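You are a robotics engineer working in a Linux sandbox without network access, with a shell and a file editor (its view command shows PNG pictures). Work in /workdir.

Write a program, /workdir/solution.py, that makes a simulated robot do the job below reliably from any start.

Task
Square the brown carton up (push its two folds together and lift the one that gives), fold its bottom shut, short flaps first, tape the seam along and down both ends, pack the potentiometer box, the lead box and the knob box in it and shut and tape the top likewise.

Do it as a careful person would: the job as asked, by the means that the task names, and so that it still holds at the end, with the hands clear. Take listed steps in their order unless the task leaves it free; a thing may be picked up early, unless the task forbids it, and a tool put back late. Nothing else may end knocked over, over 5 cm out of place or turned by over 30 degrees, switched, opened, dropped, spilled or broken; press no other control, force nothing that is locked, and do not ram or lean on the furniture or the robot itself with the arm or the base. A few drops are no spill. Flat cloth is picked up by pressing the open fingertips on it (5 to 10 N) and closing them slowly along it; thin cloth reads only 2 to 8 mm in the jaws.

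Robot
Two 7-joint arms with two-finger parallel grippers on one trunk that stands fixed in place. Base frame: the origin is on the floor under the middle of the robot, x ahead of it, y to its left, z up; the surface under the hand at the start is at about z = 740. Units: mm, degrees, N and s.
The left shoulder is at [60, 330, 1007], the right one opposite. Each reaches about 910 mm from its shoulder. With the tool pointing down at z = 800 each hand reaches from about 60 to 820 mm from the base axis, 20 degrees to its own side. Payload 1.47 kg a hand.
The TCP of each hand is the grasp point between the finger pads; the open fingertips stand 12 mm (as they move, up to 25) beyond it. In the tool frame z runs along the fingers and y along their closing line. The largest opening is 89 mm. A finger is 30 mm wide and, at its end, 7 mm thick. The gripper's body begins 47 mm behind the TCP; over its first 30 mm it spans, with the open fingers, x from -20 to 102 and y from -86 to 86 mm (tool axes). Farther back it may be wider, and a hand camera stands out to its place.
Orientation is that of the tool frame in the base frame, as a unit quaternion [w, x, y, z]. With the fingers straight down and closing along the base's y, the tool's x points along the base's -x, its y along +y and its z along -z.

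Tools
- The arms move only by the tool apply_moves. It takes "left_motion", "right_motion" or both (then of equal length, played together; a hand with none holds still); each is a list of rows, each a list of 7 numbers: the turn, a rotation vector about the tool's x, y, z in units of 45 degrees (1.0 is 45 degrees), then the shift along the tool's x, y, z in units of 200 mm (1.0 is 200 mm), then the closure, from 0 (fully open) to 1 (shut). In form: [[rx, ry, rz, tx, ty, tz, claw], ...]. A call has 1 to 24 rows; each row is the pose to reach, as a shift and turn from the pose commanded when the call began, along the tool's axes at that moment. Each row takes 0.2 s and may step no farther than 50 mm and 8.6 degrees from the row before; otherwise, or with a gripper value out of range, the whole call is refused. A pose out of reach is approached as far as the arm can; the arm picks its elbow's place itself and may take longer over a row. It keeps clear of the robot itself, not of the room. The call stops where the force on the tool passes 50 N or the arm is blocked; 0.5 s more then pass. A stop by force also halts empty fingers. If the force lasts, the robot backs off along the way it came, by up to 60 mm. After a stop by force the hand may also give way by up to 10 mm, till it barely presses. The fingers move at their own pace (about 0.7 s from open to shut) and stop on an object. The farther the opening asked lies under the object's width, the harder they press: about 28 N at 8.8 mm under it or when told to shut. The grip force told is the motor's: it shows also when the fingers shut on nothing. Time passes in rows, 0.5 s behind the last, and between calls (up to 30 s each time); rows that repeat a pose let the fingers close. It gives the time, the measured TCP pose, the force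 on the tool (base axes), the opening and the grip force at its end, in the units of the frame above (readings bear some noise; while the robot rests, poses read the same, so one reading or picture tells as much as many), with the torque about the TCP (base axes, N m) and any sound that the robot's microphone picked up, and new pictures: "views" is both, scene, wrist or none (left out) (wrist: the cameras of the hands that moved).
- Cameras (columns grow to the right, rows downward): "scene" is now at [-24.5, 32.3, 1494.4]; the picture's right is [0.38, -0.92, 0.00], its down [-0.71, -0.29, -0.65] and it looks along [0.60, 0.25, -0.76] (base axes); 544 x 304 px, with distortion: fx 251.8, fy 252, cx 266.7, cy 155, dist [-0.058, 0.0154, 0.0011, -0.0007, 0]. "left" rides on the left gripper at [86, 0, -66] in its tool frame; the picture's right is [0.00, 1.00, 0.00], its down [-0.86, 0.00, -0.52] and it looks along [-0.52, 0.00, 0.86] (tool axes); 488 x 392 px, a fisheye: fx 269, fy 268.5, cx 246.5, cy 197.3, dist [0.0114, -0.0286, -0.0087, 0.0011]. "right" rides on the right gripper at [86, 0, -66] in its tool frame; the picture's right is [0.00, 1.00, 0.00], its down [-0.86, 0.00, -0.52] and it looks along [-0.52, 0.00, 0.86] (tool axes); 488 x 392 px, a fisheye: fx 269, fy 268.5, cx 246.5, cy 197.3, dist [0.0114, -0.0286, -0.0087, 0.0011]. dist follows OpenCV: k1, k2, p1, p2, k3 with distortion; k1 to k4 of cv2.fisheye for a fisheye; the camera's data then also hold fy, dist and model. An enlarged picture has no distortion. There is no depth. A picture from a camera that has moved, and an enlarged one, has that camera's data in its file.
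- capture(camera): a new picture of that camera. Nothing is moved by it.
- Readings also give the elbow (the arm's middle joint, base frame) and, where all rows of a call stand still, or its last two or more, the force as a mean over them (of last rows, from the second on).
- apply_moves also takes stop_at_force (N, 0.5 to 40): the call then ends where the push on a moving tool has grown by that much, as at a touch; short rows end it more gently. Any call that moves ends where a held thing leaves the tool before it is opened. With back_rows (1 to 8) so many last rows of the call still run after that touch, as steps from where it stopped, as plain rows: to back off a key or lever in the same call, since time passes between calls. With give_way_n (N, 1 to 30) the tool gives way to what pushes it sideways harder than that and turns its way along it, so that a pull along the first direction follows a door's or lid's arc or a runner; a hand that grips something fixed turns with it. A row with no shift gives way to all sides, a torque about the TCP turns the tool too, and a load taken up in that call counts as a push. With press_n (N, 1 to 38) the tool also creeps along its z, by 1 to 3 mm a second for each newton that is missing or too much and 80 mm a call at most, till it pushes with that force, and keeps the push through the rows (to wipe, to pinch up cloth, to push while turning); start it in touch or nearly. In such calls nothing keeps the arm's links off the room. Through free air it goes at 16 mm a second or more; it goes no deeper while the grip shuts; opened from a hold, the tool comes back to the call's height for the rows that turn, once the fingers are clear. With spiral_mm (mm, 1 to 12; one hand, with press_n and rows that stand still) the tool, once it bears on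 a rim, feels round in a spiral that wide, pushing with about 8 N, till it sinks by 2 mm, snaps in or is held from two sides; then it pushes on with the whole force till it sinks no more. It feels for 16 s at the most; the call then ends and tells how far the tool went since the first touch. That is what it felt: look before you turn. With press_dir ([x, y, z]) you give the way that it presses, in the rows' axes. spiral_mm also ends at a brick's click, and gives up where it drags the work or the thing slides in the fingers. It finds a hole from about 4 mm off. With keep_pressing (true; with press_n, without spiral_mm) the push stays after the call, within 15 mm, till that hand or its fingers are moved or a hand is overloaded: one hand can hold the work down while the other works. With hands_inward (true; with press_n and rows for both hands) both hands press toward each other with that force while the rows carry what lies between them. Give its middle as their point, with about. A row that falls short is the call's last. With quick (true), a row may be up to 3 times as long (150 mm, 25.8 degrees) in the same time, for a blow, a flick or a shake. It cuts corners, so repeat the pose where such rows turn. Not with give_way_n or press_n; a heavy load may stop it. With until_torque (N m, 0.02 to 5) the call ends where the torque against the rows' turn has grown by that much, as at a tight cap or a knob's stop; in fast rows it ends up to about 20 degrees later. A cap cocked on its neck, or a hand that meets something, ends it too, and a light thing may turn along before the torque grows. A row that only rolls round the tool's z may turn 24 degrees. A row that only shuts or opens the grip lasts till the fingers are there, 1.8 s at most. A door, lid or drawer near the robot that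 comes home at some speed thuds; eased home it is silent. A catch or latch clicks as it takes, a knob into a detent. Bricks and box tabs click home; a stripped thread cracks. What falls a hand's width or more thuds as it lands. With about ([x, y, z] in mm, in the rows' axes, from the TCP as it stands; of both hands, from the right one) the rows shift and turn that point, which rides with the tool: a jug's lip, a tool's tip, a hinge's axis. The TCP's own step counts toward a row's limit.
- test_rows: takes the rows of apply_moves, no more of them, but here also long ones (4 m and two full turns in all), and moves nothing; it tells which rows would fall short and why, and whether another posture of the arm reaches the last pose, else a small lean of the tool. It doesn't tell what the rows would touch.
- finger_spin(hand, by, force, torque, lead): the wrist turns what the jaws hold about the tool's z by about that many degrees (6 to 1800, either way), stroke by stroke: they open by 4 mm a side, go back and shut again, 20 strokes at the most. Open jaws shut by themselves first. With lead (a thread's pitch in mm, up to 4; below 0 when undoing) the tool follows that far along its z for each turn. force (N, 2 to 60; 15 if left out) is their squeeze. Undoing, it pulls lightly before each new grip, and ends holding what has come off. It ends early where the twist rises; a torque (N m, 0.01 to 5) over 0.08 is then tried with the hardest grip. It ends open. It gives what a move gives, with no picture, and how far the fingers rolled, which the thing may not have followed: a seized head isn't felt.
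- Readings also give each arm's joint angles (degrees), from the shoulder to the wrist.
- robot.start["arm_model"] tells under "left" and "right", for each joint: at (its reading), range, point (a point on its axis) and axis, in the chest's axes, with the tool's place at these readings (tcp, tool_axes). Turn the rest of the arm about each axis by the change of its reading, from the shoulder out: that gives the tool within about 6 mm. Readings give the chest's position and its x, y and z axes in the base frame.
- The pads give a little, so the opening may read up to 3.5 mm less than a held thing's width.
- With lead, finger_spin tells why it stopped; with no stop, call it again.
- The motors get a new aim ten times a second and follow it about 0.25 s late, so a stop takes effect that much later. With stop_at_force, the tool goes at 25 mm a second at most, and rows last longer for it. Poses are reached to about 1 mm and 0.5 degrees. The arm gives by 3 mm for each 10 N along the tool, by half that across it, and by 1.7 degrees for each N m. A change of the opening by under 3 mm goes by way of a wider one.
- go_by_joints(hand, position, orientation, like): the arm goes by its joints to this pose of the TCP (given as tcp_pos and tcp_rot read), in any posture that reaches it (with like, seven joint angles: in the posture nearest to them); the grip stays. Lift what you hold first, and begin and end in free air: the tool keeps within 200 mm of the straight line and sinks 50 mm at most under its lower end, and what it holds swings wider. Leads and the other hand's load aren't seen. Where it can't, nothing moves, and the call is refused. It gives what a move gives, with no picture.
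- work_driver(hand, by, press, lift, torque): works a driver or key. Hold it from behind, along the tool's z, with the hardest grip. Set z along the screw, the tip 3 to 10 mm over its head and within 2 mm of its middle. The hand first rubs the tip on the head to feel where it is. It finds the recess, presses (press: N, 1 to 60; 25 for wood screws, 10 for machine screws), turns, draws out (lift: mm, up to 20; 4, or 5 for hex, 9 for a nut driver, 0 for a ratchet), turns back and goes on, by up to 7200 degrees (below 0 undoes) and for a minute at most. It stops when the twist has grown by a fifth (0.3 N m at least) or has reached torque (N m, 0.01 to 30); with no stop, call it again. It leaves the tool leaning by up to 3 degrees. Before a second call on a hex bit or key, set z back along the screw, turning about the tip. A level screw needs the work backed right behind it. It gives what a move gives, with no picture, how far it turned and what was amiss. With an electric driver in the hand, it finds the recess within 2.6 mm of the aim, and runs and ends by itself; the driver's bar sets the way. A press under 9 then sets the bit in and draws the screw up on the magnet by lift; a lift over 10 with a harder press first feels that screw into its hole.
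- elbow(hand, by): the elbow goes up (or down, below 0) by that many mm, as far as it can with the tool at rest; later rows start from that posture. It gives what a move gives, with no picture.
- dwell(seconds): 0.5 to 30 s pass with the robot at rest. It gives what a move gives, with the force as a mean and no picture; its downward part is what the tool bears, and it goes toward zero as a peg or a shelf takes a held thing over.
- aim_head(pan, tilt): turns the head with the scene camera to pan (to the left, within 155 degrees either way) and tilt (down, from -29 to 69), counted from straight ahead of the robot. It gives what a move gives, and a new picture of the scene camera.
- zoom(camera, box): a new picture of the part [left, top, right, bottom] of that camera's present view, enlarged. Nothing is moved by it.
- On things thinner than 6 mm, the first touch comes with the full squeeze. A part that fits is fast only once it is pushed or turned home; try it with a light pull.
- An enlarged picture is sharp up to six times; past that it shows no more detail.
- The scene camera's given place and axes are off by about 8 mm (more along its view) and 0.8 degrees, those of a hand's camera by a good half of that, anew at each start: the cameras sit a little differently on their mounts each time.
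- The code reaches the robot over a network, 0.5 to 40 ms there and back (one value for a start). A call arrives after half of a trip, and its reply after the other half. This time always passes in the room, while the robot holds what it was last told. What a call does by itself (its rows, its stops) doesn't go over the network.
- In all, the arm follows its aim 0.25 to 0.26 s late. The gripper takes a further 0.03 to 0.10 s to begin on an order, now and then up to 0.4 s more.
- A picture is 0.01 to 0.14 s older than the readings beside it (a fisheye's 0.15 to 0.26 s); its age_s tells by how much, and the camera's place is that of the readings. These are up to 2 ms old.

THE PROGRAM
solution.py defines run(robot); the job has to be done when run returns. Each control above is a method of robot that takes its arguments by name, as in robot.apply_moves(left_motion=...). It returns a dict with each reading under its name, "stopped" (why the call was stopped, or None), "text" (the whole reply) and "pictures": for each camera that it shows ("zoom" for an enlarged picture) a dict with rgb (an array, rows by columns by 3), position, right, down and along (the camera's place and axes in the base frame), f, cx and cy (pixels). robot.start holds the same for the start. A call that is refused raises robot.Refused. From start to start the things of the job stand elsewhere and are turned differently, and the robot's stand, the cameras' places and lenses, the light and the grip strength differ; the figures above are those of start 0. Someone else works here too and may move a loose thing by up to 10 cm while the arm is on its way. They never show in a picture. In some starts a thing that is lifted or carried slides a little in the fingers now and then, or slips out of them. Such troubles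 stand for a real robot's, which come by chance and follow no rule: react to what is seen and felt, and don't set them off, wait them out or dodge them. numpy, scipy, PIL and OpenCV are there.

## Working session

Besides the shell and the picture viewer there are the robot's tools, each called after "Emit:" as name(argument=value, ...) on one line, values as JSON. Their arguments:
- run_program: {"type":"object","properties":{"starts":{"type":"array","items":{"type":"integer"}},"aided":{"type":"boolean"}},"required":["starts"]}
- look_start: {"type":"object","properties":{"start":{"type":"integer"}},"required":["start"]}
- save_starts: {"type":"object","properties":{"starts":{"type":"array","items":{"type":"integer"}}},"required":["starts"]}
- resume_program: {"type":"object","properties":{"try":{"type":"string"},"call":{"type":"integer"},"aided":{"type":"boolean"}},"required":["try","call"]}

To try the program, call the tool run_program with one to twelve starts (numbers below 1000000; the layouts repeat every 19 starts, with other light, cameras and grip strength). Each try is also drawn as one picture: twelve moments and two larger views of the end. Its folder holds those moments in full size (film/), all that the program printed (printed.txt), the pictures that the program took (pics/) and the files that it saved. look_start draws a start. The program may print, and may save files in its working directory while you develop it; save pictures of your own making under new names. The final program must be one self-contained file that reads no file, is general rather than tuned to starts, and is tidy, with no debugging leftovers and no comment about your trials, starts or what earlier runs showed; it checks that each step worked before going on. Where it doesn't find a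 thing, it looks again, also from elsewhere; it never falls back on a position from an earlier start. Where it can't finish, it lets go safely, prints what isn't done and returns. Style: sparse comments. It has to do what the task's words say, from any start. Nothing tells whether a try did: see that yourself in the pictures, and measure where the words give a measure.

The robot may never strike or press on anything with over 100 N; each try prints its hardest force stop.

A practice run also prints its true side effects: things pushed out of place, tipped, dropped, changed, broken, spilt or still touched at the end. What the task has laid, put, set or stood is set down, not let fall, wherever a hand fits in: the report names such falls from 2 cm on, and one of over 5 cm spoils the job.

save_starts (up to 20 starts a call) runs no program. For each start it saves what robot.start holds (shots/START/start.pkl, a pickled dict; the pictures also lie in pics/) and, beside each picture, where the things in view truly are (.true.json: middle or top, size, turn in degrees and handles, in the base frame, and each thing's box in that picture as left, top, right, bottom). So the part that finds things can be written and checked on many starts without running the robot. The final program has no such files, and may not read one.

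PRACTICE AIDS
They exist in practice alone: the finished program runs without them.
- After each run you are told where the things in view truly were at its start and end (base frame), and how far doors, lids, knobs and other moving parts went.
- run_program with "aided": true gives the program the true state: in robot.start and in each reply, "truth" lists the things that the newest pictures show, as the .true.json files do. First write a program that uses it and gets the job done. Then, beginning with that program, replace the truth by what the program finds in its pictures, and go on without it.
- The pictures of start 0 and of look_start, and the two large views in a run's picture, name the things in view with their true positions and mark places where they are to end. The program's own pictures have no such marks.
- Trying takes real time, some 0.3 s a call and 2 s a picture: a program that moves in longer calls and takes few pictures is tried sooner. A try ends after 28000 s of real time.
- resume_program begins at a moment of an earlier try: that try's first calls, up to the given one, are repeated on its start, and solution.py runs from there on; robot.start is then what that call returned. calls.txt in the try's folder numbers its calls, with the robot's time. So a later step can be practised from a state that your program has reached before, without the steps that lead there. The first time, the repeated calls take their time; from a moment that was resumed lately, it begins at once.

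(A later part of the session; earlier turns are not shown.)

View /tmp/m0.png

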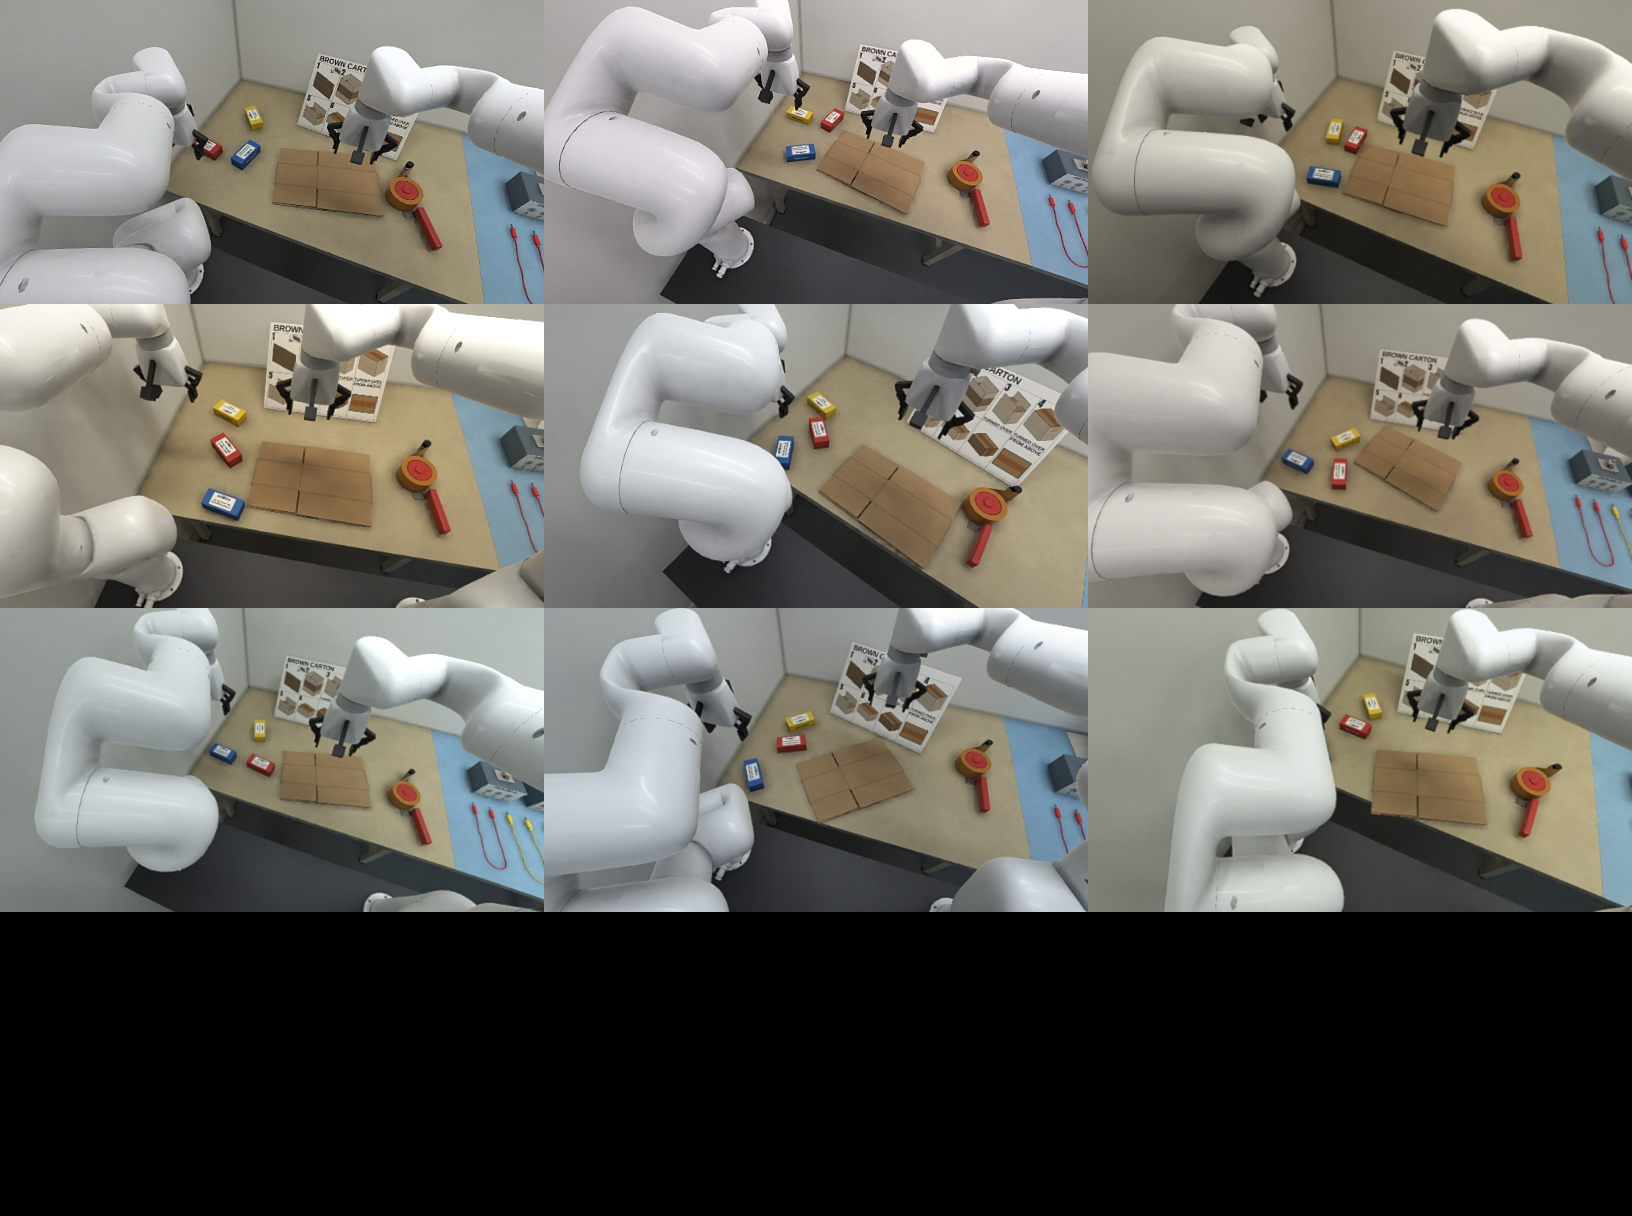

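View /tmp/m1.png

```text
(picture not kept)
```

```bash
mkdir -p /workdir/dev && cd /workdir && cat > dev/core.py <<'E'
import math

import cv2
import numpy as np
from scipy.spatial.transform import Rotation as Rot

HANDS = ("left", "right")
X, Y, Z = np.eye(3)


class Failed(Exception):
    pass


def unit(v):
    v = np.asarray(v, float)
    return v / np.linalg.norm(v)


def turn(axis, deg):
    return Rot.from_rotvec(unit(axis) * math.radians(deg)).as_matrix()


def tool(z, x):
    """Tool axes with the fingers along z and the camera's side towards x."""
    z = unit(z)
    x = unit(np.asarray(x, float) - z * np.dot(x, z))
    return np.column_stack([x, np.cross(z, x), z])


def from_quat(q):
    return Rot.from_quat([q[1], q[2], q[3], q[0]]).as_matrix()


def to_quat(R):
    q = Rot.from_matrix(R).as_quat()
    return [float(q[3]), float(q[0]), float(q[1]), float(q[2])]


def rotvec(R):
    return Rot.from_matrix(R).as_rotvec(degrees=True)


class Arms:
    def __init__(self, robot):
        self.robot = robot
        self.now = dict(robot.start)
        self.cmd = {h: self.pose(h) for h in HANDS}
        self.claw = {h: 0.0 if self.width(h) > 80 else 1.0 for h in HANDS}

    def pose(self, h):
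        return np.array(self.now[h + "_tcp_pos"], float), from_quat(self.now[h + "_tcp_rot"])

    def pos(self, h):
        return self.pose(h)[0]

    def width(self, h):
        return self.now[h + "_width"]

    def force(self, h):
        return np.array(self.now[h + "_wrist_force"], float)

    def joints(self, h):
        return np.array(self.now[h + "_joint angles"], float)

    def call(self, name, **kw):
        reply = getattr(self.robot, name)(**kw)
        self.now.update(reply)
        return reply

    def steps(self, paths, mm, deg):
        """Cuts waypoints (position, axes, closure; None keeps) into rows that both hands share."""
        last = {h: (*self.cmd[h], self.claw[h]) for h in paths}
        out = {h: [] for h in paths}
        for i in range(max(len(p) for p in paths.values())):
            goal, n = {}, 1
            for h, path in paths.items():
                w = tuple(path[i]) + (None,) * 3 if i < len(path) else (None,) * 3
                goal[h] = tuple(last[h][k] if w[k] is None else w[k] for k in range(3))
                far = np.linalg.norm(goal[h][0] - last[h][0]) / mm
                wide = np.linalg.norm(rotvec(last[h][1].T @ goal[h][1])) / deg
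                n = max(n, math.ceil(max(far, wide) - 1e-6))
            for h in paths:
                (p0, R0, _), (p1, R1, c) = last[h], goal[h]
                v = rotvec(R0.T @ R1)
                for k in range(1, n + 1):
                    R = R0 @ Rot.from_rotvec(v * k / n, degrees=True).as_matrix()
                    out[h].append((p0 + (p1 - p0) * k / n, R, c))
                last[h] = goal[h]
        return out

    def rows(self, h, poses):
        p0, R0 = self.cmd[h]
        return [[*map(float, rotvec(R0.T @ R) / 45), *map(float, R0.T @ (p - p0) / 200), float(c)]
                for p, R, c in poses]

    def move(self, mm=45.0, deg=8.0, views=None, **kw):
        paths = {h: kw.pop(h) for h in HANDS if h in kw}
        poses = self.steps(paths, mm, deg)
        total = len(next(iter(poses.values())))
        size = math.ceil(total / math.ceil(total / 20))
        for i in range(0, total, size):
            args = {h + "_motion": self.rows(h, poses[h][i:i + size]) for h in poses}
            if views and i + size >= total:
                args["views"] = views
            reply = self.call("apply_moves", **args, **kw)
            for h in poses:
                p, R, self.claw[h] = poses[h][i:i + size][-1]
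                self.cmd[h] = (p, R)
            if reply["stopped"] or "press_n" in kw or "give_way_n" in kw:
                for h in poses:
                    self.cmd[h] = self.pose(h)
            if reply["stopped"]:
                break
        return reply
E
cat > dev/dbg.py <<'E'


def show(A, tag, r=None):
    s = tag + " t=%.1f" % A.now["clock"]
    for h in HANDS:
        p, R = A.pose(h)
        s += " | %s p=%s e=%s/%.1f F=%s w=%.1f" % (h[0], np.round(p, 1).tolist(), np.round(p - A.cmd[h][0], 1).tolist(),
            np.linalg.norm(rotvec(R.T @ A.cmd[h][1])), A.force(h).tolist(), A.width(h))
    if r is not None and r.get("stopped"):
        s += " STOP " + str(r["stopped"])
    print(s)


def truth(A, *names):
    t = A.now.get("truth")
    if isinstance(t, dict):
        t = t.get("things", t)
    return {x["name"]: x for x in t}
E
cat > dev/e1.py <<'E'


def run(robot):
    A = Arms(robot)
    print(robot.start.get("truth") is not None, type(robot.start.get("truth")))
    D = tool(-Z, -X)
    r = A.move(right=[(np.array([400., -330, 1000]), D)], left=[(np.array([400., 400, 1100]), D)], views="both")
    print(r["text"]); print(list(r.keys()))
    r = A.call("aim_head", pan=0, tilt=40)
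    print(r["text"])
    r = A.call("zoom", camera="scene", box=[200, 50, 380, 190])
    print(r["text"], {k: (v if k != "rgb" else v.shape) for k, v in r["pictures"]["zoom"].items()})
    r = A.call("zoom", camera="scene", box=[210, 70, 300, 130])
    r = A.call("zoom", camera="scene", box=[280, 70, 370, 130])
    r = A.call("zoom", camera="scene", box=[210, 120, 300, 180])
    r = A.call("zoom", camera="scene", box=[280, 120, 370, 180])
    r = A.call("zoom", camera="right", box=[120, 60, 370, 310])
    print(r["text"], {k: (v if k != "rgb" else v.shape) for k, v in r["pictures"]["zoom"].items()})
    r = robot.test_rows(right_motion=[[0,0,0,-3,0,0,0],[0,2,0,0,0,0,0]])
    print(r)
E
cat dev/core.py dev/dbg.py dev/e1.py > solution.py
```

```text
(no output)
```

Emit:
run_program(starts=[17], aided=true)

```text
start 17: the program ran to its end; ended at 4 s after 9 calls; force stops 0; side effects: none; picture: runs/002_start17/film.png
truly, at the start (base frame, mm): brown carton middle [468.0, 87.0, 742.0], turned -90.0 degrees; potentiometer box middle [353.0, 400.0, 760.0], turned 176.0 degrees; brown carton inside top [423.0, 87.0, 818.0], turned -90.0 degrees; lead box middle [492.0, 354.0, 760.0], turned 102.0 degrees; knob box middle [649.0, 271.0, 760.0], turned 50.0 degrees; brown carton back wall middle [468.0, -62.0, 751.0], turned to 178.0 degrees (shut 90.0, open 0.0); brown carton back bottom flap middle [379.0, -62.0, 751.0], turned to 0.0 degrees (shut 90.0, open 0.0); brown carton back top flap middle [557.0, -62.0, 751.0], turned to 0.0 degrees (shut 90.0, open 0.0); brown carton left wall middle [468.0, 123.0, 748.0], turned to 2.0 degrees (shut 90.0, open 0.0); brown carton front bottom flap middle [379.0, 87.0, 742.0], turned to 0.0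 degrees (shut 90.0, open 0.0); brown carton front top flap middle [557.0, 87.0, 742.0], turned to 0.0 degrees (shut 90.0, open 0.0); brown carton left bottom flap middle [383.0, 123.0, 748.0], turned to 0.0 degrees (shut 90.0, open 0.0); brown carton left top flap middle [553.0, 123.0, 748.0], turned to 0.0 degrees (shut 90.0, open 0.0); red tape gun middle [497.0, -324.0, 769.0], turned 10.0 degrees; carton leaflet middle [847.0, 13.0, 873.0], turned -90.0 degrees
truly, at the end (base frame, mm): brown carton middle [468.0, 87.0, 742.0], turned -90.0 degrees; potentiometer box middle [353.0, 400.0, 760.0], turned 176.0 degrees; brown carton inside top [423.0, 87.0, 818.0], turned -90.0 degrees; lead box middle [492.0, 354.0, 760.0], turned 102.0 degrees; knob box middle [649.0, 271.0, 760.0], turned 50.0 degrees; red tape gun middle [497.0, -324.0, 769.0], turned 10.0 degrees; brown carton right bottom flap middle [383.0, -98.0, 744.0], turned to -0.0 degrees (shut 90.0, open 0.0); brown carton right wall middle [468.0, -98.0, 744.0], turned to 2.0 degrees (shut 90.0, open 0.0); brown carton back bottom flap middle [379.0, -62.0, 751.0], turned to 0.0 degrees (shut 90.0, open 0.0); brown carton back wall middle [468.0, -62.0, 751.0], turned to 178.0 degrees (shut 90.0, open 0.0); brown carton right top flap middle [553.0, -98.0, 744.0], turned to -0.0 degrees (shut 90.0, open 0.0); brown carton back top flap middle [557.0, -62.0, 751.0], turned to 0.0 degrees (shut 90.0, open 0.0); red plug middle [553.0, -633.0, 746.0], turned -90.0 degrees; red test lead middle [421.0, -665.0, 743.0]; brown carton left bottom flap middle [383.0, 123.0, 748.0], turned to 0.0 degrees (shut 90.0, open 0.0)
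truly, parts that move: brown carton back wall turns from 90 (shut) to 0 (open) degrees: 178 at the start, 178 to 178 on the way, 178 at the end; brown carton back bottom flap turns from 90 (shut) to 0 (open) degrees: 0 at the start, 0 to 0 on the way, 0 at the end; brown carton back top flap turns from 90 (shut) to 0 (open) degrees: 0 at the start, 0 to 0 on the way, 0 at the end; brown carton left wall turns from 90 (shut) to 0 (open) degrees: 2 at the start, 2 to 2 on the way, 2 at the end; brown carton front bottom flap turns from 90 (shut) to 0 (open) degrees: 0 at the start, 0 to 0 on the way, 0 at the end; brown carton front top flap turns from 90 (shut) to 0 (open) degrees: 0 at the start, 0 to 0 on the way, 0 at the end; brown carton left bottom flap turns from 90 (shut) to 0 (open) degrees: 0 at the start, 0 to 0 on the way, 0 at the end; brown carton left top flap turns from 90 (shut) to 0 (open) degrees: 0 at the start, 0 to 0 on the way, 0 at the end
400.0, 760.0], 'size': [115.0, 52.0, 40.0], 'yaw': 176.0, 'tilt': 0, 'foot_top_z': [740.0, 780.0]}, {'name': 'brown carton inside', 'top': [423.0, 87.0, 818.0], 'size': [208.0, 138.0], 'yaw': -90.0}, {'name': 'lead box', 'centre': [492.0, 354.0, 760.0], 'size': [115.0, 52.0, 40.0], 'yaw': 102.0, 'tilt': 0, 'foot_top_z': [740.0, 780.0]}, {'name': 'knob box', 'centre': [649.0, 271.0, 760.0], 'size': [115.0, 52.0, 40.0], 'yaw': 50.0, 'tilt': 0, 'foot_top_z': [740.0, 780.0]}, {'name': 'red tape gun', 'centre': [497.0, -324.0, 769.0], 'size': [307.0, 125.0, 58.0], 'yaw': 10.0, 'tilt': 0, 'foot_top_z': [740.0, 798.0], 'handles': [[408.0, -357.0, 769.0]]}, {'name': 'brown carton right bottom flap', 'centre': [383.0, -98.0, 744.0], 'handles': [[353.0, -74.0, 744.0]], 'moves': 'turns', 'axis': [0.0, 1.0, -0.03], 'pivot':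 [421.0, -98.0, 744.0], 'now': -0.0, 'shut_open': [90.0, 0.0]}, {'name': 'brown carton right wall', 'centre': [468.0, -98.0, 744.0], 'moves': 'turns', 'axis': [-1.0, 0.0, 0.0], 'pivot': [468.0, -23.0, 743.0], 'now': 2.0, 'shut_open': [90.0, 0.0]}, {'name': 'brown carton back bottom flap', 'centre': [379.0, -62.0, 751.0], 'handles': [[349.0, -98.0, 751.0]], 'moves': 'turns', 'axis': [0.0, -1.0, 0.0], 'pivot': [417.0, -62.0, 751.0], 'now': 0.0, 'shut_open': [90.0, 0.0]}, {'name': 'brown carton back wall', 'centre': [468.0, -62.0, 751.0], 'moves': 'turns', 'axis': [-1.0, 0.0, 0.0], 'pivot': [468.0, -172.0, 749.0], 'now': 178.0, 'shut_open': [90.0, 0.0]}, {'name': 'brown carton right top flap', 'centre': [553.0, -98.0, 744.0], 'handles': [[583.0, -98.0, 744.0]], 'moves': 'turns', 'axis': [0.0, -1.0, 0.03], 'pivot': [515.0, -98.0, 744.0], 'now': -0.0, 'shut_open': [90.0, 0.0]}, {'name': 'brown carton back top flap', 'centre': [557.0, -62.0, 751.0], 'handles': [[587.0, -62.0, 751.0]], 'moves': 'turns', 'axis': [0.0, 1.0, 0.0], 'pivot': [519.0, -62.0, 751.0], 'now': 0.0, 'shut_open': [90.0, 0.0]}, {'name': 'red plug', 'centre': [553.0, -633.0, 746.0], 'size': [13.0, 12.0, 55.0], 'yaw': -90.0, 'tilt': 90, 'foot_top_z': [740.0, 752.0]}, {'name': 'red test lead', 'centre': [421.0, -665.0, 743.0], 'corners': [[525.0, -697.0, 746.0], [525.0, -633.0, 746.0], [336.0, -643.0, 742.0], [338.0, -685.0, 742.0]], 'top_z': 746.0}, {'name': 'brown carton left bottom flap', 'centre': [383.0, 123.0, 748.0], 'handles': [[353.0, 99.0, 749.0]], 'moves': 'turns', 'axis': [0.0, -1.0, 0.03], 'pivot': [421.0, 123.0, 748.0], 'now': 0.0, 'shut_open': [90.0, 0.0]}], 'pictures': {}}
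```

```bash
cd /workdir/runs/002_start17; ls . pics; cat calls.txt; cut -c1-700 printed.txt | grep -v -e joint -e elbow -e chest | head -60
```

```text
.:
calls.txt
film
film.png
pics
printed.txt
solution.py

pics:
000_left.json
000_left.png
000_right.json
000_right.png
000_scene.json
000_scene.png
001_left.json
001_left.png
001_right.json
001_right.png
001_scene.json
001_scene.png
002_scene.json
002_scene.png
003_zoom.json
003_zoom.png
004_zoom.json
004_zoom.png
005_zoom.json
005_zoom.png
006_zoom.json
006_zoom.png
007_zoom.json
007_zoom.png
008_zoom.json
008_zoom.png
1 2.2 s apply_moves
2 3.4 s aim_head
3 3.4 s zoom
4 3.4 s zoom
5 3.4 s zoom
6 3.4 s zoom
7 3.5 s zoom
8 3.5 s zoom
9 3.5 s test_rows
True <class 'list'>
clock: 2.2
left_tcp_pos: [399.7, 401.6, 1100.2]
left_tcp_rot: [0.0, 0.0, 1.0, 0.0]
left_wrist_force: [-0.6, -0.2, -0.9]
left_wrist_torque: [-0.05, -0.02, 0.01]
left_width: 88.9
left_gripper_force: 0.0
right_tcp_pos: [401.1, -329.5, 998.2]
right_tcp_rot: [0.001, 0.0, 1.0, 0.002]
right_wrist_force: [0.7, -0.2, -0.3]
right_wrist_torque: [-0.02, 0.03, -0.01]
right_width: 88.7
right_gripper_force: 0.1
head pan, tilt: [13.7, 54.0]
clock: 3.4
left_tcp_pos: [399.6, 401.7, 1100.3]
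left_tcp_rot: [0.0, 0.0, 1.0, 0.0]
left_wrist_force: [-0.2, -0.2, 0.0]
left_wrist_torque: [-0.01, -0.01, 0.0]
left_width: 88.9
left_gripper_force: 0.1
right_tcp_pos: [401.3, -329.3, 998.2]
right_tcp_rot: [0.0, 0.0, 1.0, 0.0]
right_wrist_force: [0.1, 0.0, 0.0]
right_wrist_torque: [0.02, 0.04, 0.02]
right_width: 88.7
right_gripper_force: 0.1
head pan, tilt: [0.1, 40.0]
2.14 times; it has an f, cx and cy of its own {'position': array([-9.0000e+00,  1.0000e-01,  1.5095e+03]), 'right': array([ 0.0016, -1.    ,  0.    ]), 'down': array([-0.6427, -0.001 , -0.7661]), 'along': array([ 0.7661,  0.0012, -0.6427]), 'f': 451.9, 'cx': 219.7, 'cy': 231.3, 'age_s': 0.039, 'rgb': (307, 544, 3)}
1.63 times; it has an f, cx and cy of its own {'position': array([ 314.2, -328.8, 1062.9]), 'right': array([-4.e-04,  1.e+00,  1.e-04]), 'down': array([8.566e-01, 3.000e-04, 5.160e-01]), 'along': array([ 5.160e-01,  3.000e-04, -8.566e-01]), 'f': 437.5, 'cx': 247.2, 'cy': 272.1, 'age_s': 0.199, 'rgb': (488, 488, 3)}
```

```bash
cd /workdir; cat > dev/mont.py <<'E'
import sys
from PIL import Image, ImageDraw
import os
def main(out, cols, files, scale=1.0):
    ims=[Image.open(f).convert('RGB') for f in files]
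    if scale!=1: ims=[i.resize((int(i.width*scale),int(i.height*scale)),Image.LANCZOS) for i in ims]
    W=max(i.width for i in ims);H=max(i.height for i in ims)
    rows=(len(ims)+cols-1)//cols
    im=Image.new('RGB',(W*cols,H*rows))
    d=ImageDraw.Draw(im)
    for k,i in enumerate(ims):
        im.paste(i,((k%cols)*W,(k//cols)*H))
        d.text(((k%cols)*W+2,(k//cols)*H+2),os.path.basename(files[k])[:-4],fill=(255,255,0))
    im.save(out)
if __name__=='__main__':
    main('/tmp/m.png',int(sys.argv[1]),sys.argv[3:],float(sys.argv[2]))
E
python3 dev/mont.py 3 1 runs/002_start17/pics/00[3-8]_zoom.png; tail -1 runs/002_start17/printed.txt | cut -c1-600
```

```text
{'stopped': None, 'text': 'right hand would fall short: row 1, 2 (row 1: joint 1, 7 at its end (1 is at the shoulder); short by 262.0 mm and 0.0 degrees; another posture of the arm reaches the last pose)', 'right hand would fall short': 'row 1, 2 (row 1: joint 1, 7 at its end (1 is at the shoulder); short by 262.0 mm and 0.0 degrees; another posture of the arm reaches the last pose)', 'truth': [{'name': 'brown carton', 'centre': [468.0, 87.0, 742.0], 'size': [220.0, 101.0, 4.0], 'yaw': -90.0, 'tilt': 0, 'foot_top_z': [740.0, 743.0]}, {'name': 'potentiometer box', 'centre': [353.0, 400.0, 760.0
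```

View /tmp/m.png

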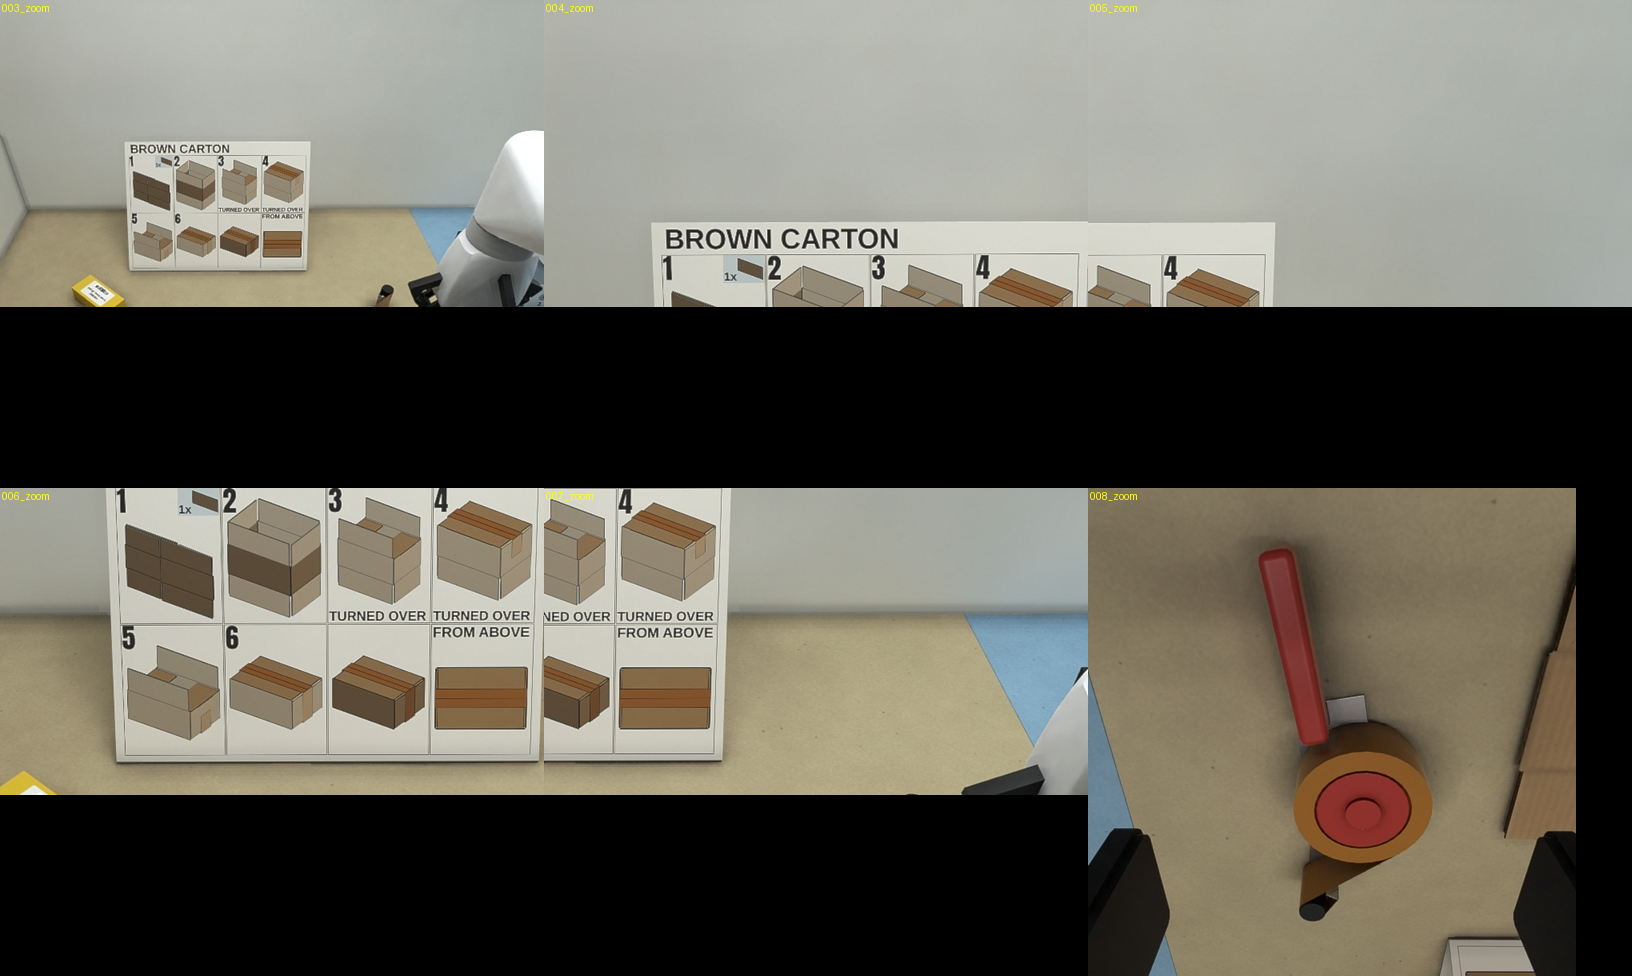

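```bash
cd /workdir; cat >> dev/dbg.py <<'E'


def cam_pose(target, along, dist, xhint):
    """Tool pose whose camera looks along `along` at target from dist."""
    a = unit(along)
    up = unit(np.asarray(xhint, float) - a * np.dot(xhint, a))
    z = 0.856 * a + 0.517 * up
    x = -0.517 * a + 0.856 * up
    R = tool(z, x)
    cam = np.asarray(target, float) - a * dist
    return cam - R @ np.array([86., 0, -66]), R


def project(pic, P):
    P = np.atleast_2d(np.asarray(P, float)) - pic["position"]
    c = np.stack([P @ pic["right"], P @ pic["down"], P @ pic["along"]], 1)
    fy = pic.get("fy", pic["f"])
    m = pic.get("model")
    if m == "fisheye":
        r = np.hypot(c[:, 0], c[:, 1]) + 1e-9
        t = np.arctan2(r, c[:, 2])
        k = pic["dist"]
        s = t * (1 + k[0] * t**2 + k[1] * t**4 + k[2] * t**6 + k[3] * t**8) / r
        x, y = c[:, 0] * s, c[:, 1] * s
    else:
        x, y = c[:, 0] / c[:, 2], c[:, 1] / c[:, 2]
        if m == "radial":
            k1, k2, p1, p2, k3 = pic["dist"]
            r2 = x * x + y * y
            s = 1 + k1 * r2 + k2 * r2**2 + k3 * r2**3
            x, y = x * s + 2 * p1 * x * y + p2 * (r2 + 2 * x * x), y * s + p1 * (r2 + 2 * y * y) + 2 * p2 * x * y
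    return np.stack([pic["cx"] + pic["f"] * x, pic["cy"] + fy * y], 1)


def zoom_on(A, cam, P, half):
    pic = A.call("capture", camera=cam)["pictures"][cam]
    u, v = project(pic, P)[0]
    H, W = pic["rgb"].shape[:2]
    box = [max(0, u - half), max(0, v - half), min(W, u + half), min(H, v + half)]
    return A.call("zoom", camera=cam, box=[int(b) for b in box])["pictures"]["zoom"]
E
cat > dev/e1.py <<'E'


def run(robot):
    A = Arms(robot)
    D = tool(-Z, -X)
    G = np.array([497., -324, 769])
    a = np.array([math.cos(math.radians(10)), math.sin(math.radians(10)), 0]); b = np.cross(Z, a)
    r = A.move(right=[(np.array([400., -330, 1000]), D)], left=[(np.array([400., 400, 1100]), D)])
    def look(t, along, dist, xh, half):
        p, R = cam_pose(t, along, dist, xh)
        q = A.cmd["right"][0].copy(); q[2] = max(q[2], 930)
        p2 = p.copy(); p2[2] = max(p2[2], 930)
        r = A.move(right=[(q,), (p2, R), (p, R), (p, R), (p, R)])
        show(A, "look", r)
        zoom_on(A, "right", t, half)
    look(G, -Z, 330, -X, 130)
    look(G + 115 * a - 35 * b, -Z, 170, -X, 80)
    look(G - 20 * a + 10 * b, -Z, 170, -X, 80)
    look(G + 115 * a - 35 * b, -Z + 1.0 * b, 200, -X, 75)
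    look(G + 115 * a - 35 * b, -Z - 1.0 * b, 200, -X, 75)
    look(G - 20 * a + 10 * b, -Z - 1.0 * b, 220, -X, 100)
    look(G - 20 * a + 10 * b, -Z + 1.0 * b, 220, -X, 100)
    look(G + 115 * a - 35 * b, -Z - 0.7 * a, 200, a, 75)
E
cat dev/core.py dev/dbg.py dev/e1.py > solution.py
python3 - <<'E'
s=open('/workdir/dev/e1.py').read()
s=s.replace("    look(G + 115 * a - 35 * b, -Z - 0.7 * a, 200, a, 75)\n","    look(G + 115 * a - 35 * b, -Z - 0.6 * a, 200, -X, 75)\n")
open('/workdir/dev/e1.py','w').write(s)
E
cat dev/core.py dev/dbg.py dev/e1.py > solution.py
```

```text
(no output)
```

Emit:
run_program(starts=[17])

```text
start 17: the program ran to its end; ended at 15 s after 25 calls; force stops 0; side effects: none; picture: runs/003_start17/film.png
truly, at the start (base frame, mm): brown carton middle [468.0, 87.0, 742.0], turned -90.0 degrees; potentiometer box middle [353.0, 400.0, 760.0], turned 176.0 degrees; brown carton inside top [423.0, 87.0, 818.0], turned -90.0 degrees; lead box middle [492.0, 354.0, 760.0], turned 102.0 degrees; knob box middle [649.0, 271.0, 760.0], turned 50.0 degrees; brown carton back wall middle [468.0, -62.0, 751.0], turned to 178.0 degrees (shut 90.0, open 0.0); brown carton back bottom flap middle [379.0, -62.0, 751.0], turned to 0.0 degrees (shut 90.0, open 0.0); brown carton back top flap middle [557.0, -62.0, 751.0], turned to 0.0 degrees (shut 90.0, open 0.0); brown carton left wall middle [468.0, 123.0, 748.0], turned to 2.0 degrees (shut 90.0, open 0.0); brown carton front bottom flap middle [379.0, 87.0, 742.0], turned to 0.0 degrees (shut 90.0, open 0.0); brown carton front top flap middle [557.0, 87.0, 742.0], turned to 0.0 degrees (shut 90.0, open 0.0); brown carton left bottom flap middle [383.0, 123.0, 748.0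], turned to 0.0 degrees (shut 90.0, open 0.0); brown carton left top flap middle [553.0, 123.0, 748.0], turned to 0.0 degrees (shut 90.0, open 0.0); red tape gun middle [497.0, -324.0, 769.0], turned 10.0 degrees; carton leaflet middle [847.0, 13.0, 873.0], turned -90.0 degrees
truly, at the end (base frame, mm): brown carton middle [468.0, 87.0, 742.0], turned -90.0 degrees; potentiometer box middle [353.0, 400.0, 760.0], turned 176.0 degrees; brown carton inside top [423.0, 87.0, 818.0], turned -90.0 degrees; lead box middle [492.0, 354.0, 760.0], turned 102.0 degrees; knob box middle [649.0, 271.0, 760.0], turned 50.0 degrees; red tape gun middle [497.0, -324.0, 769.0], turned 10.0 degrees; brown carton right top flap middle [553.0, -98.0, 744.0], turned to -0.0 degrees (shut 90.0, open 0.0); brown carton back top flap middle [557.0, -62.0, 751.0], turned to 0.0 degrees (shut 90.0, open 0.0); brown carton right wall middle [468.0, -98.0, 744.0], turned to 2.0 degrees (shut 90.0, open 0.0); brown carton back wall middle [468.0, -62.0, 751.0], turned to 178.0 degrees (shut 90.0, open 0.0); brown carton right bottom flap middle [383.0, -98.0, 744.0], turned to -0.0 degrees (shut 90.0, open 0.0); brown carton back bottom flap middle [379.0, -62.0, 751.0], turned to 0.0 degrees (shut 90.0, open 0.0); red plug middle [553.0, -633.0, 746.0], turned -90.0 degrees; carton leaflet middle [847.0, 13.0, 873.0], turned -90.0 degrees; brown carton left bottom flap middle [383.0, 123.0, 748.0], turned to 0.0 degrees (shut 90.0, open 0.0)
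truly, parts that move: brown carton back wall turns from 90 (shut) to 0 (open) degrees: 178 at the start, 178 to 178 on the way, 178 at the end; brown carton back bottom flap turns from 90 (shut) to 0 (open) degrees: 0 at the start, 0 to 0 on the way, 0 at the end; brown carton back top flap turns from 90 (shut) to 0 (open) degrees: 0 at the start, 0 to 0 on the way, 0 at the end; brown carton left wall turns from 90 (shut) to 0 (open) degrees: 2 at the start, 2 to 2 on the way, 2 at the end; brown carton front bottom flap turns from 90 (shut) to 0 (open) degrees: 0 at the start, 0 to 0 on the way, 0 at the end; brown carton front top flap turns from 90 (shut) to 0 (open) degrees: 0 at the start, 0 to 0 on the way, 0 at the end; brown carton left bottom flap turns from 90 (shut) to 0 (open) degrees: 0 at the start, 0 to 0 on the way, 0 at the end; brown carton left top flap turns from 90 (shut) to 0 (open) degrees: 0 at the start, 0 to 0 on the way, 0 at the end
look t=7.3 | l p=[399.4, 400.9, 1099.7] e=[-0.6, 0.9, -0.3]/0.0 F=[0.0, 0.1, 0.1] w=88.9 | r p=[537.1, -320.9, 996.6] e=[0.6, 3.1, -1.4]/0.3 F=[-0.2, 0.0, -0.3] w=88.7
look t=8.9 | l p=[399.3, 400.9, 1099.7] e=[-0.7, 0.9, -0.3]/0.0 F=[0.7, 0.5, 0.0] w=88.9 | r p=[614.7, -331.7, 952.0] e=[-41.1, 6.8, 114.0]/0.2 F=[0.0, 0.3, -0.2] w=88.7
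look t=10.3 | l p=[399.4, 401.3, 1099.6] e=[-0.6, 1.3, -0.4]/0.0 F=[-0.9, -0.7, 0.2] w=88.9 | r p=[612.5, -330.8, 962.1] e=[97.4, -13.2, 124.1]/0.3 F=[0.4, 0.7, 0.2] w=88.7
look t=11.1 | l p=[399.4, 401.3, 1099.6] e=[-0.6, 1.3, -0.4]/0.0 F=[0.1, -0.8, 0.3] w=88.9 | r p=[612.1, -329.8, 964.5] e=[-55.6, 74.3, 128.9]/45.2 F=[0.3, 0.3, 0.8] w=88.7
look t=12.1 | l p=[399.4, 401.2, 1099.6] e=[-0.6, 1.2, -0.4]/0.0 F=[-0.7, 0.4, -0.1] w=88.9 | r p=[608.0, -316.6, 980.1] e=[-35.4, -50.5, 137.6]/44.8 F=[0.0, 0.0, 0.2] w=88.7
look t=12.9 | l p=[399.3, 401.2, 1099.6] e=[-0.7, 1.2, -0.4]/0.0 F=[-0.5, -0.1, 0.3] w=88.9 | r p=[607.6, -318.7, 981.3] e=[107.5, -87.4, 124.7]/44.9 F=[0.2, -0.2, 0.3] w=88.7
look t=13.7 | l p=[399.4, 401.2, 1099.6] e=[-0.6, 1.2, -0.4]/0.0 F=[0.4, 0.0, -0.1] w=88.9 | r p=[607.5, -320.7, 983.3] e=[78.1, 76.4, 133.6]/45.3 F=[0.2, -0.8, 0.1] w=88.7
look t=15.0 | l p=[399.3, 401.3, 1099.6] e=[-0.7, 1.3, -0.4]/0.0 F=[0.1, -0.6, -0.3] w=88.9 | r p=[603.7, -305.6, 997.1] e=[-96.9, 26.1, 163.1]/32.4 F=[-0.4, -0.7, 0.6] w=88.7
```

```bash
cd /workdir; cat > dev/kin.py <<'E'


class Chain:
    """One arm's kinematics in the base frame."""

    def __init__(self, start, h):
        m = start["arm_model"][h]
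        o, C = np.array(start["chest position"], float), np.array(start["chest axes"], float).T
        self.at = np.array(m["at"], float)
        self.lo, self.hi = np.array(m["range"], float).T
        self.point = np.array(m["point"]) @ C.T + o
        self.axis = np.array([unit(C @ a) for a in np.array(m["axis"], float)])
        self.tcp = C @ np.array(m["tcp"]) + o
        self.axes = Rot.from_matrix(C @ np.array(m["tool_axes"]).T).as_matrix()

    def forward(self, q):
        R, t = np.eye(3), np.zeros(3)
        points, axes = [], []
        turns = Rot.from_rotvec(self.axis * np.radians(q - self.at)[:, None]).as_matrix()
        for p, a, Q in zip(self.point, self.axis, turns):
            points.append(R @ p + t)
            axes.append(R @ a)
            t = R @ (p - Q @ p) + t
            R = R @ Q
        return R @ self.tcp + t, R @ self.axes, np.array(points), np.array(axes)

    def inverse(self, p, R, q, rounds=60, rest=None):
        q = np.array(q, float)
        for _ in range(rounds):
            p1, R1, points, axes = self.forward(q)
            e = np.r_[(p - p1) / 300, np.radians(rotvec(R @ R1.T))]
            if np.linalg.norm(e) < 1e-3 and rest is None:
                break
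            J = np.r_[np.cross(axes, p1 - points).T / 300, axes.T]
            G = J.T @ np.linalg.inv(J @ J.T + 1e-3 * np.eye(6))
            dq = G @ e
            if rest is not None:
                dq += (np.eye(7) - G @ J) @ np.radians(rest - q) * 0.1
            dq = np.degrees(dq)
            q = np.clip(q + dq * min(1, 15 / (np.abs(dq).max() + 1e-9)), self.lo + 1, self.hi - 1)
        p1, R1, _, _ = self.forward(q)
        return q, np.linalg.norm(p - p1) + 5 * np.linalg.norm(rotvec(R @ R1.T))
E
cat > dev/e1.py <<'E'


def run(robot):
    A = Arms(robot)
    D = tool(-Z, -X)
    G = np.array([447., -374, 769])
    a = np.array([math.cos(math.radians(10)), math.sin(math.radians(10)), 0]); b = np.cross(Z, a)
    r = A.move(right=[(np.array([400., -330, 1000]), D)], left=[(np.array([400., 400, 1100]), D)])
    def look(t, along, dist, xh, half):
        p, R = cam_pose(t, along, dist, xh)
        q = A.cmd["right"][0].copy(); q[2] = max(q[2], 930)
        p2 = p.copy(); p2[2] = max(p2[2], 930)
        r = A.move(right=[(q,), (p2, R), (p, R), (p, R), (p, R)])
        show(A, "look", r)
        print(A.joints("right"), [l for l in r["text"].split("\n") if not l.startswith(("left","right_","chest","head","clock"))])
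        A.cmd["right"] = A.pose("right")
        zoom_on(A, "right", t, half)
    look(G, -Z + 0.2 * X, 330, -X, 130)
    look(G + 115 * a - 35 * b, -Z + .3 * a, 200, -X, 60)
    look(G - 20 * a + 10 * b, -Z + .1 * a, 200, -X, 90)
    look(G + 115 * a - 35 * b, -Z + 1.2 * b + .5 * a, 230, -X, 60)
    look(G + 115 * a - 35 * b, -Z - 1.2 * b + .5 * a, 230, -X, 60)
    look(G - 20 * a + 10 * b, -Z - 1.2 * b + .5 * a, 250, -X, 90)
    look(G - 20 * a + 10 * b, -Z + 1.2 * b + .5 * a, 250, -X, 90)
    look(G - 20 * a + 10 * b, -Z + 1.5 * a, 300, -X, 75)
E
cat dev/core.py dev/kin.py dev/dbg.py dev/e1.py > solution.py
cat > /tmp/t.py <<'E'
exec(open('/workdir/solution.py').read())
import pickle
st=pickle.load(open('/workdir/shots/3/start.pkl','rb'))
K=Chain(st,'right')
p,R,pts,ax=K.forward(np.zeros(7)); print(p.round(),R.round(2),pts.round(),ax.round(2))
K2=Chain(st,'left')
p,R,pts,ax=K2.forward(np.zeros(7)); print(p.round(),R.round(2),pts.round(),ax.round(2))
for s in range(19):
    st=pickle.load(open(f'/workdir/shots/{s}/start.pkl','rb'))
    print(s,st['left_joint angles'],st['right_joint angles'])
E
python3 /tmp/t.py
```

```text
[ -41. -330. 1889.] [[-1. -0.  0.]
 [ 0. -1. -0.]
 [ 0. -0.  1.]] [[  60. -330. 1007.]
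 [  60. -330. 1007.]
 [  60. -330. 1300.]
 [ 112. -330. 1300.]
 [  35. -330. 1642.]
 [  35. -330. 1642.]
 [ -41. -330. 1739.]] [[ 0.  0.  1.]
 [ 0.  1.  0.]
 [-0.  0.  1.]
 [ 0.  1.  0.]
 [ 0. -0.  1.]
 [ 0.  1.  0.]
 [ 0. -0.  1.]]
[ -41.  330. 1889.] [[-1. -0.  0.]
 [ 0. -1. -0.]
 [ 0. -0.  1.]] [[  60.  330. 1007.]
 [  60.  330. 1007.]
 [  60.  330. 1300.]
 [ 112.  330. 1300.]
 [  35.  330. 1643.]
 [  35.  330. 1643.]
 [ -41.  330. 1740.]] [[ 0.  0. -1.]
 [ 0.  1.  0.]
 [-0. -0. -1.]
 [ 0.  1.  0.]
 [-0. -0. -1.]
 [ 0.  1.  0.]
 [-0.  0. -1.]]
0 [-49.8, -46.4, 24.9, 150.2, 18.5, 74.3, 142.7] [20.5, 6.6, 17.9, 105.8, -2.2, 67.9, -140.9]
1 [-54.6, -27.5, 47.8, 122.4, 20.5, 77.6, 165.2] [20.9, 7.4, 17.9, 106.4, -2.5, 66.6, -140.4]
2 [-73.7, -29.4, 41.8, 135.8, 20.7, 68.3, 136.2] [43.9, 3.4, 4.6, 95.8, -0.3, 80.8, -131.4]
3 [-31.6, -19.4, 25.1, 126.0, 8.5, 71.9, 169.5] [29.5, 9.3, 11.1, 99.9, -2.0, 71.0, -138.7]
4 [-60.4, -36.6, 29.8, 143.9, 18.4, 69.8, 137.8] [41.7, 20.0, 6.4, 78.2, -2.2, 81.8, -131.8]
5 [-55.0, -37.7, 33.2, 124.7, 19.6, 88.3, 151.7] [29.2, -0.7, 3.9, 107.4, 0.1, 73.4, -146.8]
6 [-62.6, -39.5, 41.3, 123.2, 25.0, 88.6, 150.8] [37.1, -7.6, 4.1, 111.0, 0.5, 76.6, -138.9]
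7 [-42.5, -55.5, 20.6, 143.2, 16.9, 90.6, 149.7] [7.9, 19.6, 31.1, 85.2, -10.2, 78.0, -140.4]
8 [-54.6, -60.8, 33.9, 148.4, 29.1, 88.0, 142.3] [34.6, 13.6, 8.8, 96.6, -2.2, 70.0, -136.0]
9 [-7.5, 0.7, 0.9, 114.0, 0.0, 65.3, 173.3] [27.5, -1.1, 5.3, 109.2, 0.1, 71.9, -147.2]
10 [-29.0, -28.7, 19.1, 127.0, 9.2, 80.4, 166.4] [27.7, -5.0, 1.7, 118.3, 0.2, 66.8, -150.6]
11 [-43.7, -36.2, 28.5, 125.4, 16.4, 87.4, 159.2] [28.2, -0.2, 5.3, 108.2, 0.0, 72.0, -146.5]
12 [-75.2, -26.2, 39.5, 122.3, 16.6, 79.0, 138.0] [21.5, 13.0, 18.0, 88.6, -4.1, 79.0, -140.2]
13 [-79.1, -42.8, 56.6, 133.6, 35.7, 76.3, 139.4] [26.0, 7.1, 13.4, 97.3, -1.7, 75.8, -140.3]
14 [-70.1, -23.9, 36.6, 120.2, 14.2, 79.7, 141.4] [37.8, 13.8, 6.0, 86.9, -1.5, 79.4, -136.0]
15 [-44.7, -30.9, 27.6, 122.7, 13.8, 85.4, 158.3] [23.8, 3.3, 12.2, 106.6, -0.7, 70.2, -143.7]
16 [25.7, -18.5, -17.5, 123.8, -5.7, 74.0, -169.4] [15.1, 15.2, 22.7, 88.4, -5.9, 77.7, -141.7]
17 [-34.3, -24.4, 10.5, 121.3, 4.4, 82.8, 154.8] [25.6, 6.9, 13.6, 95.8, -1.7, 77.5, -140.5]
18 [-54.3, -55.9, 41.4, 142.7, 33.3, 85.9, 149.4] [26.9, 2.7, 8.7, 105.6, -0.4, 71.7, -144.3]
```

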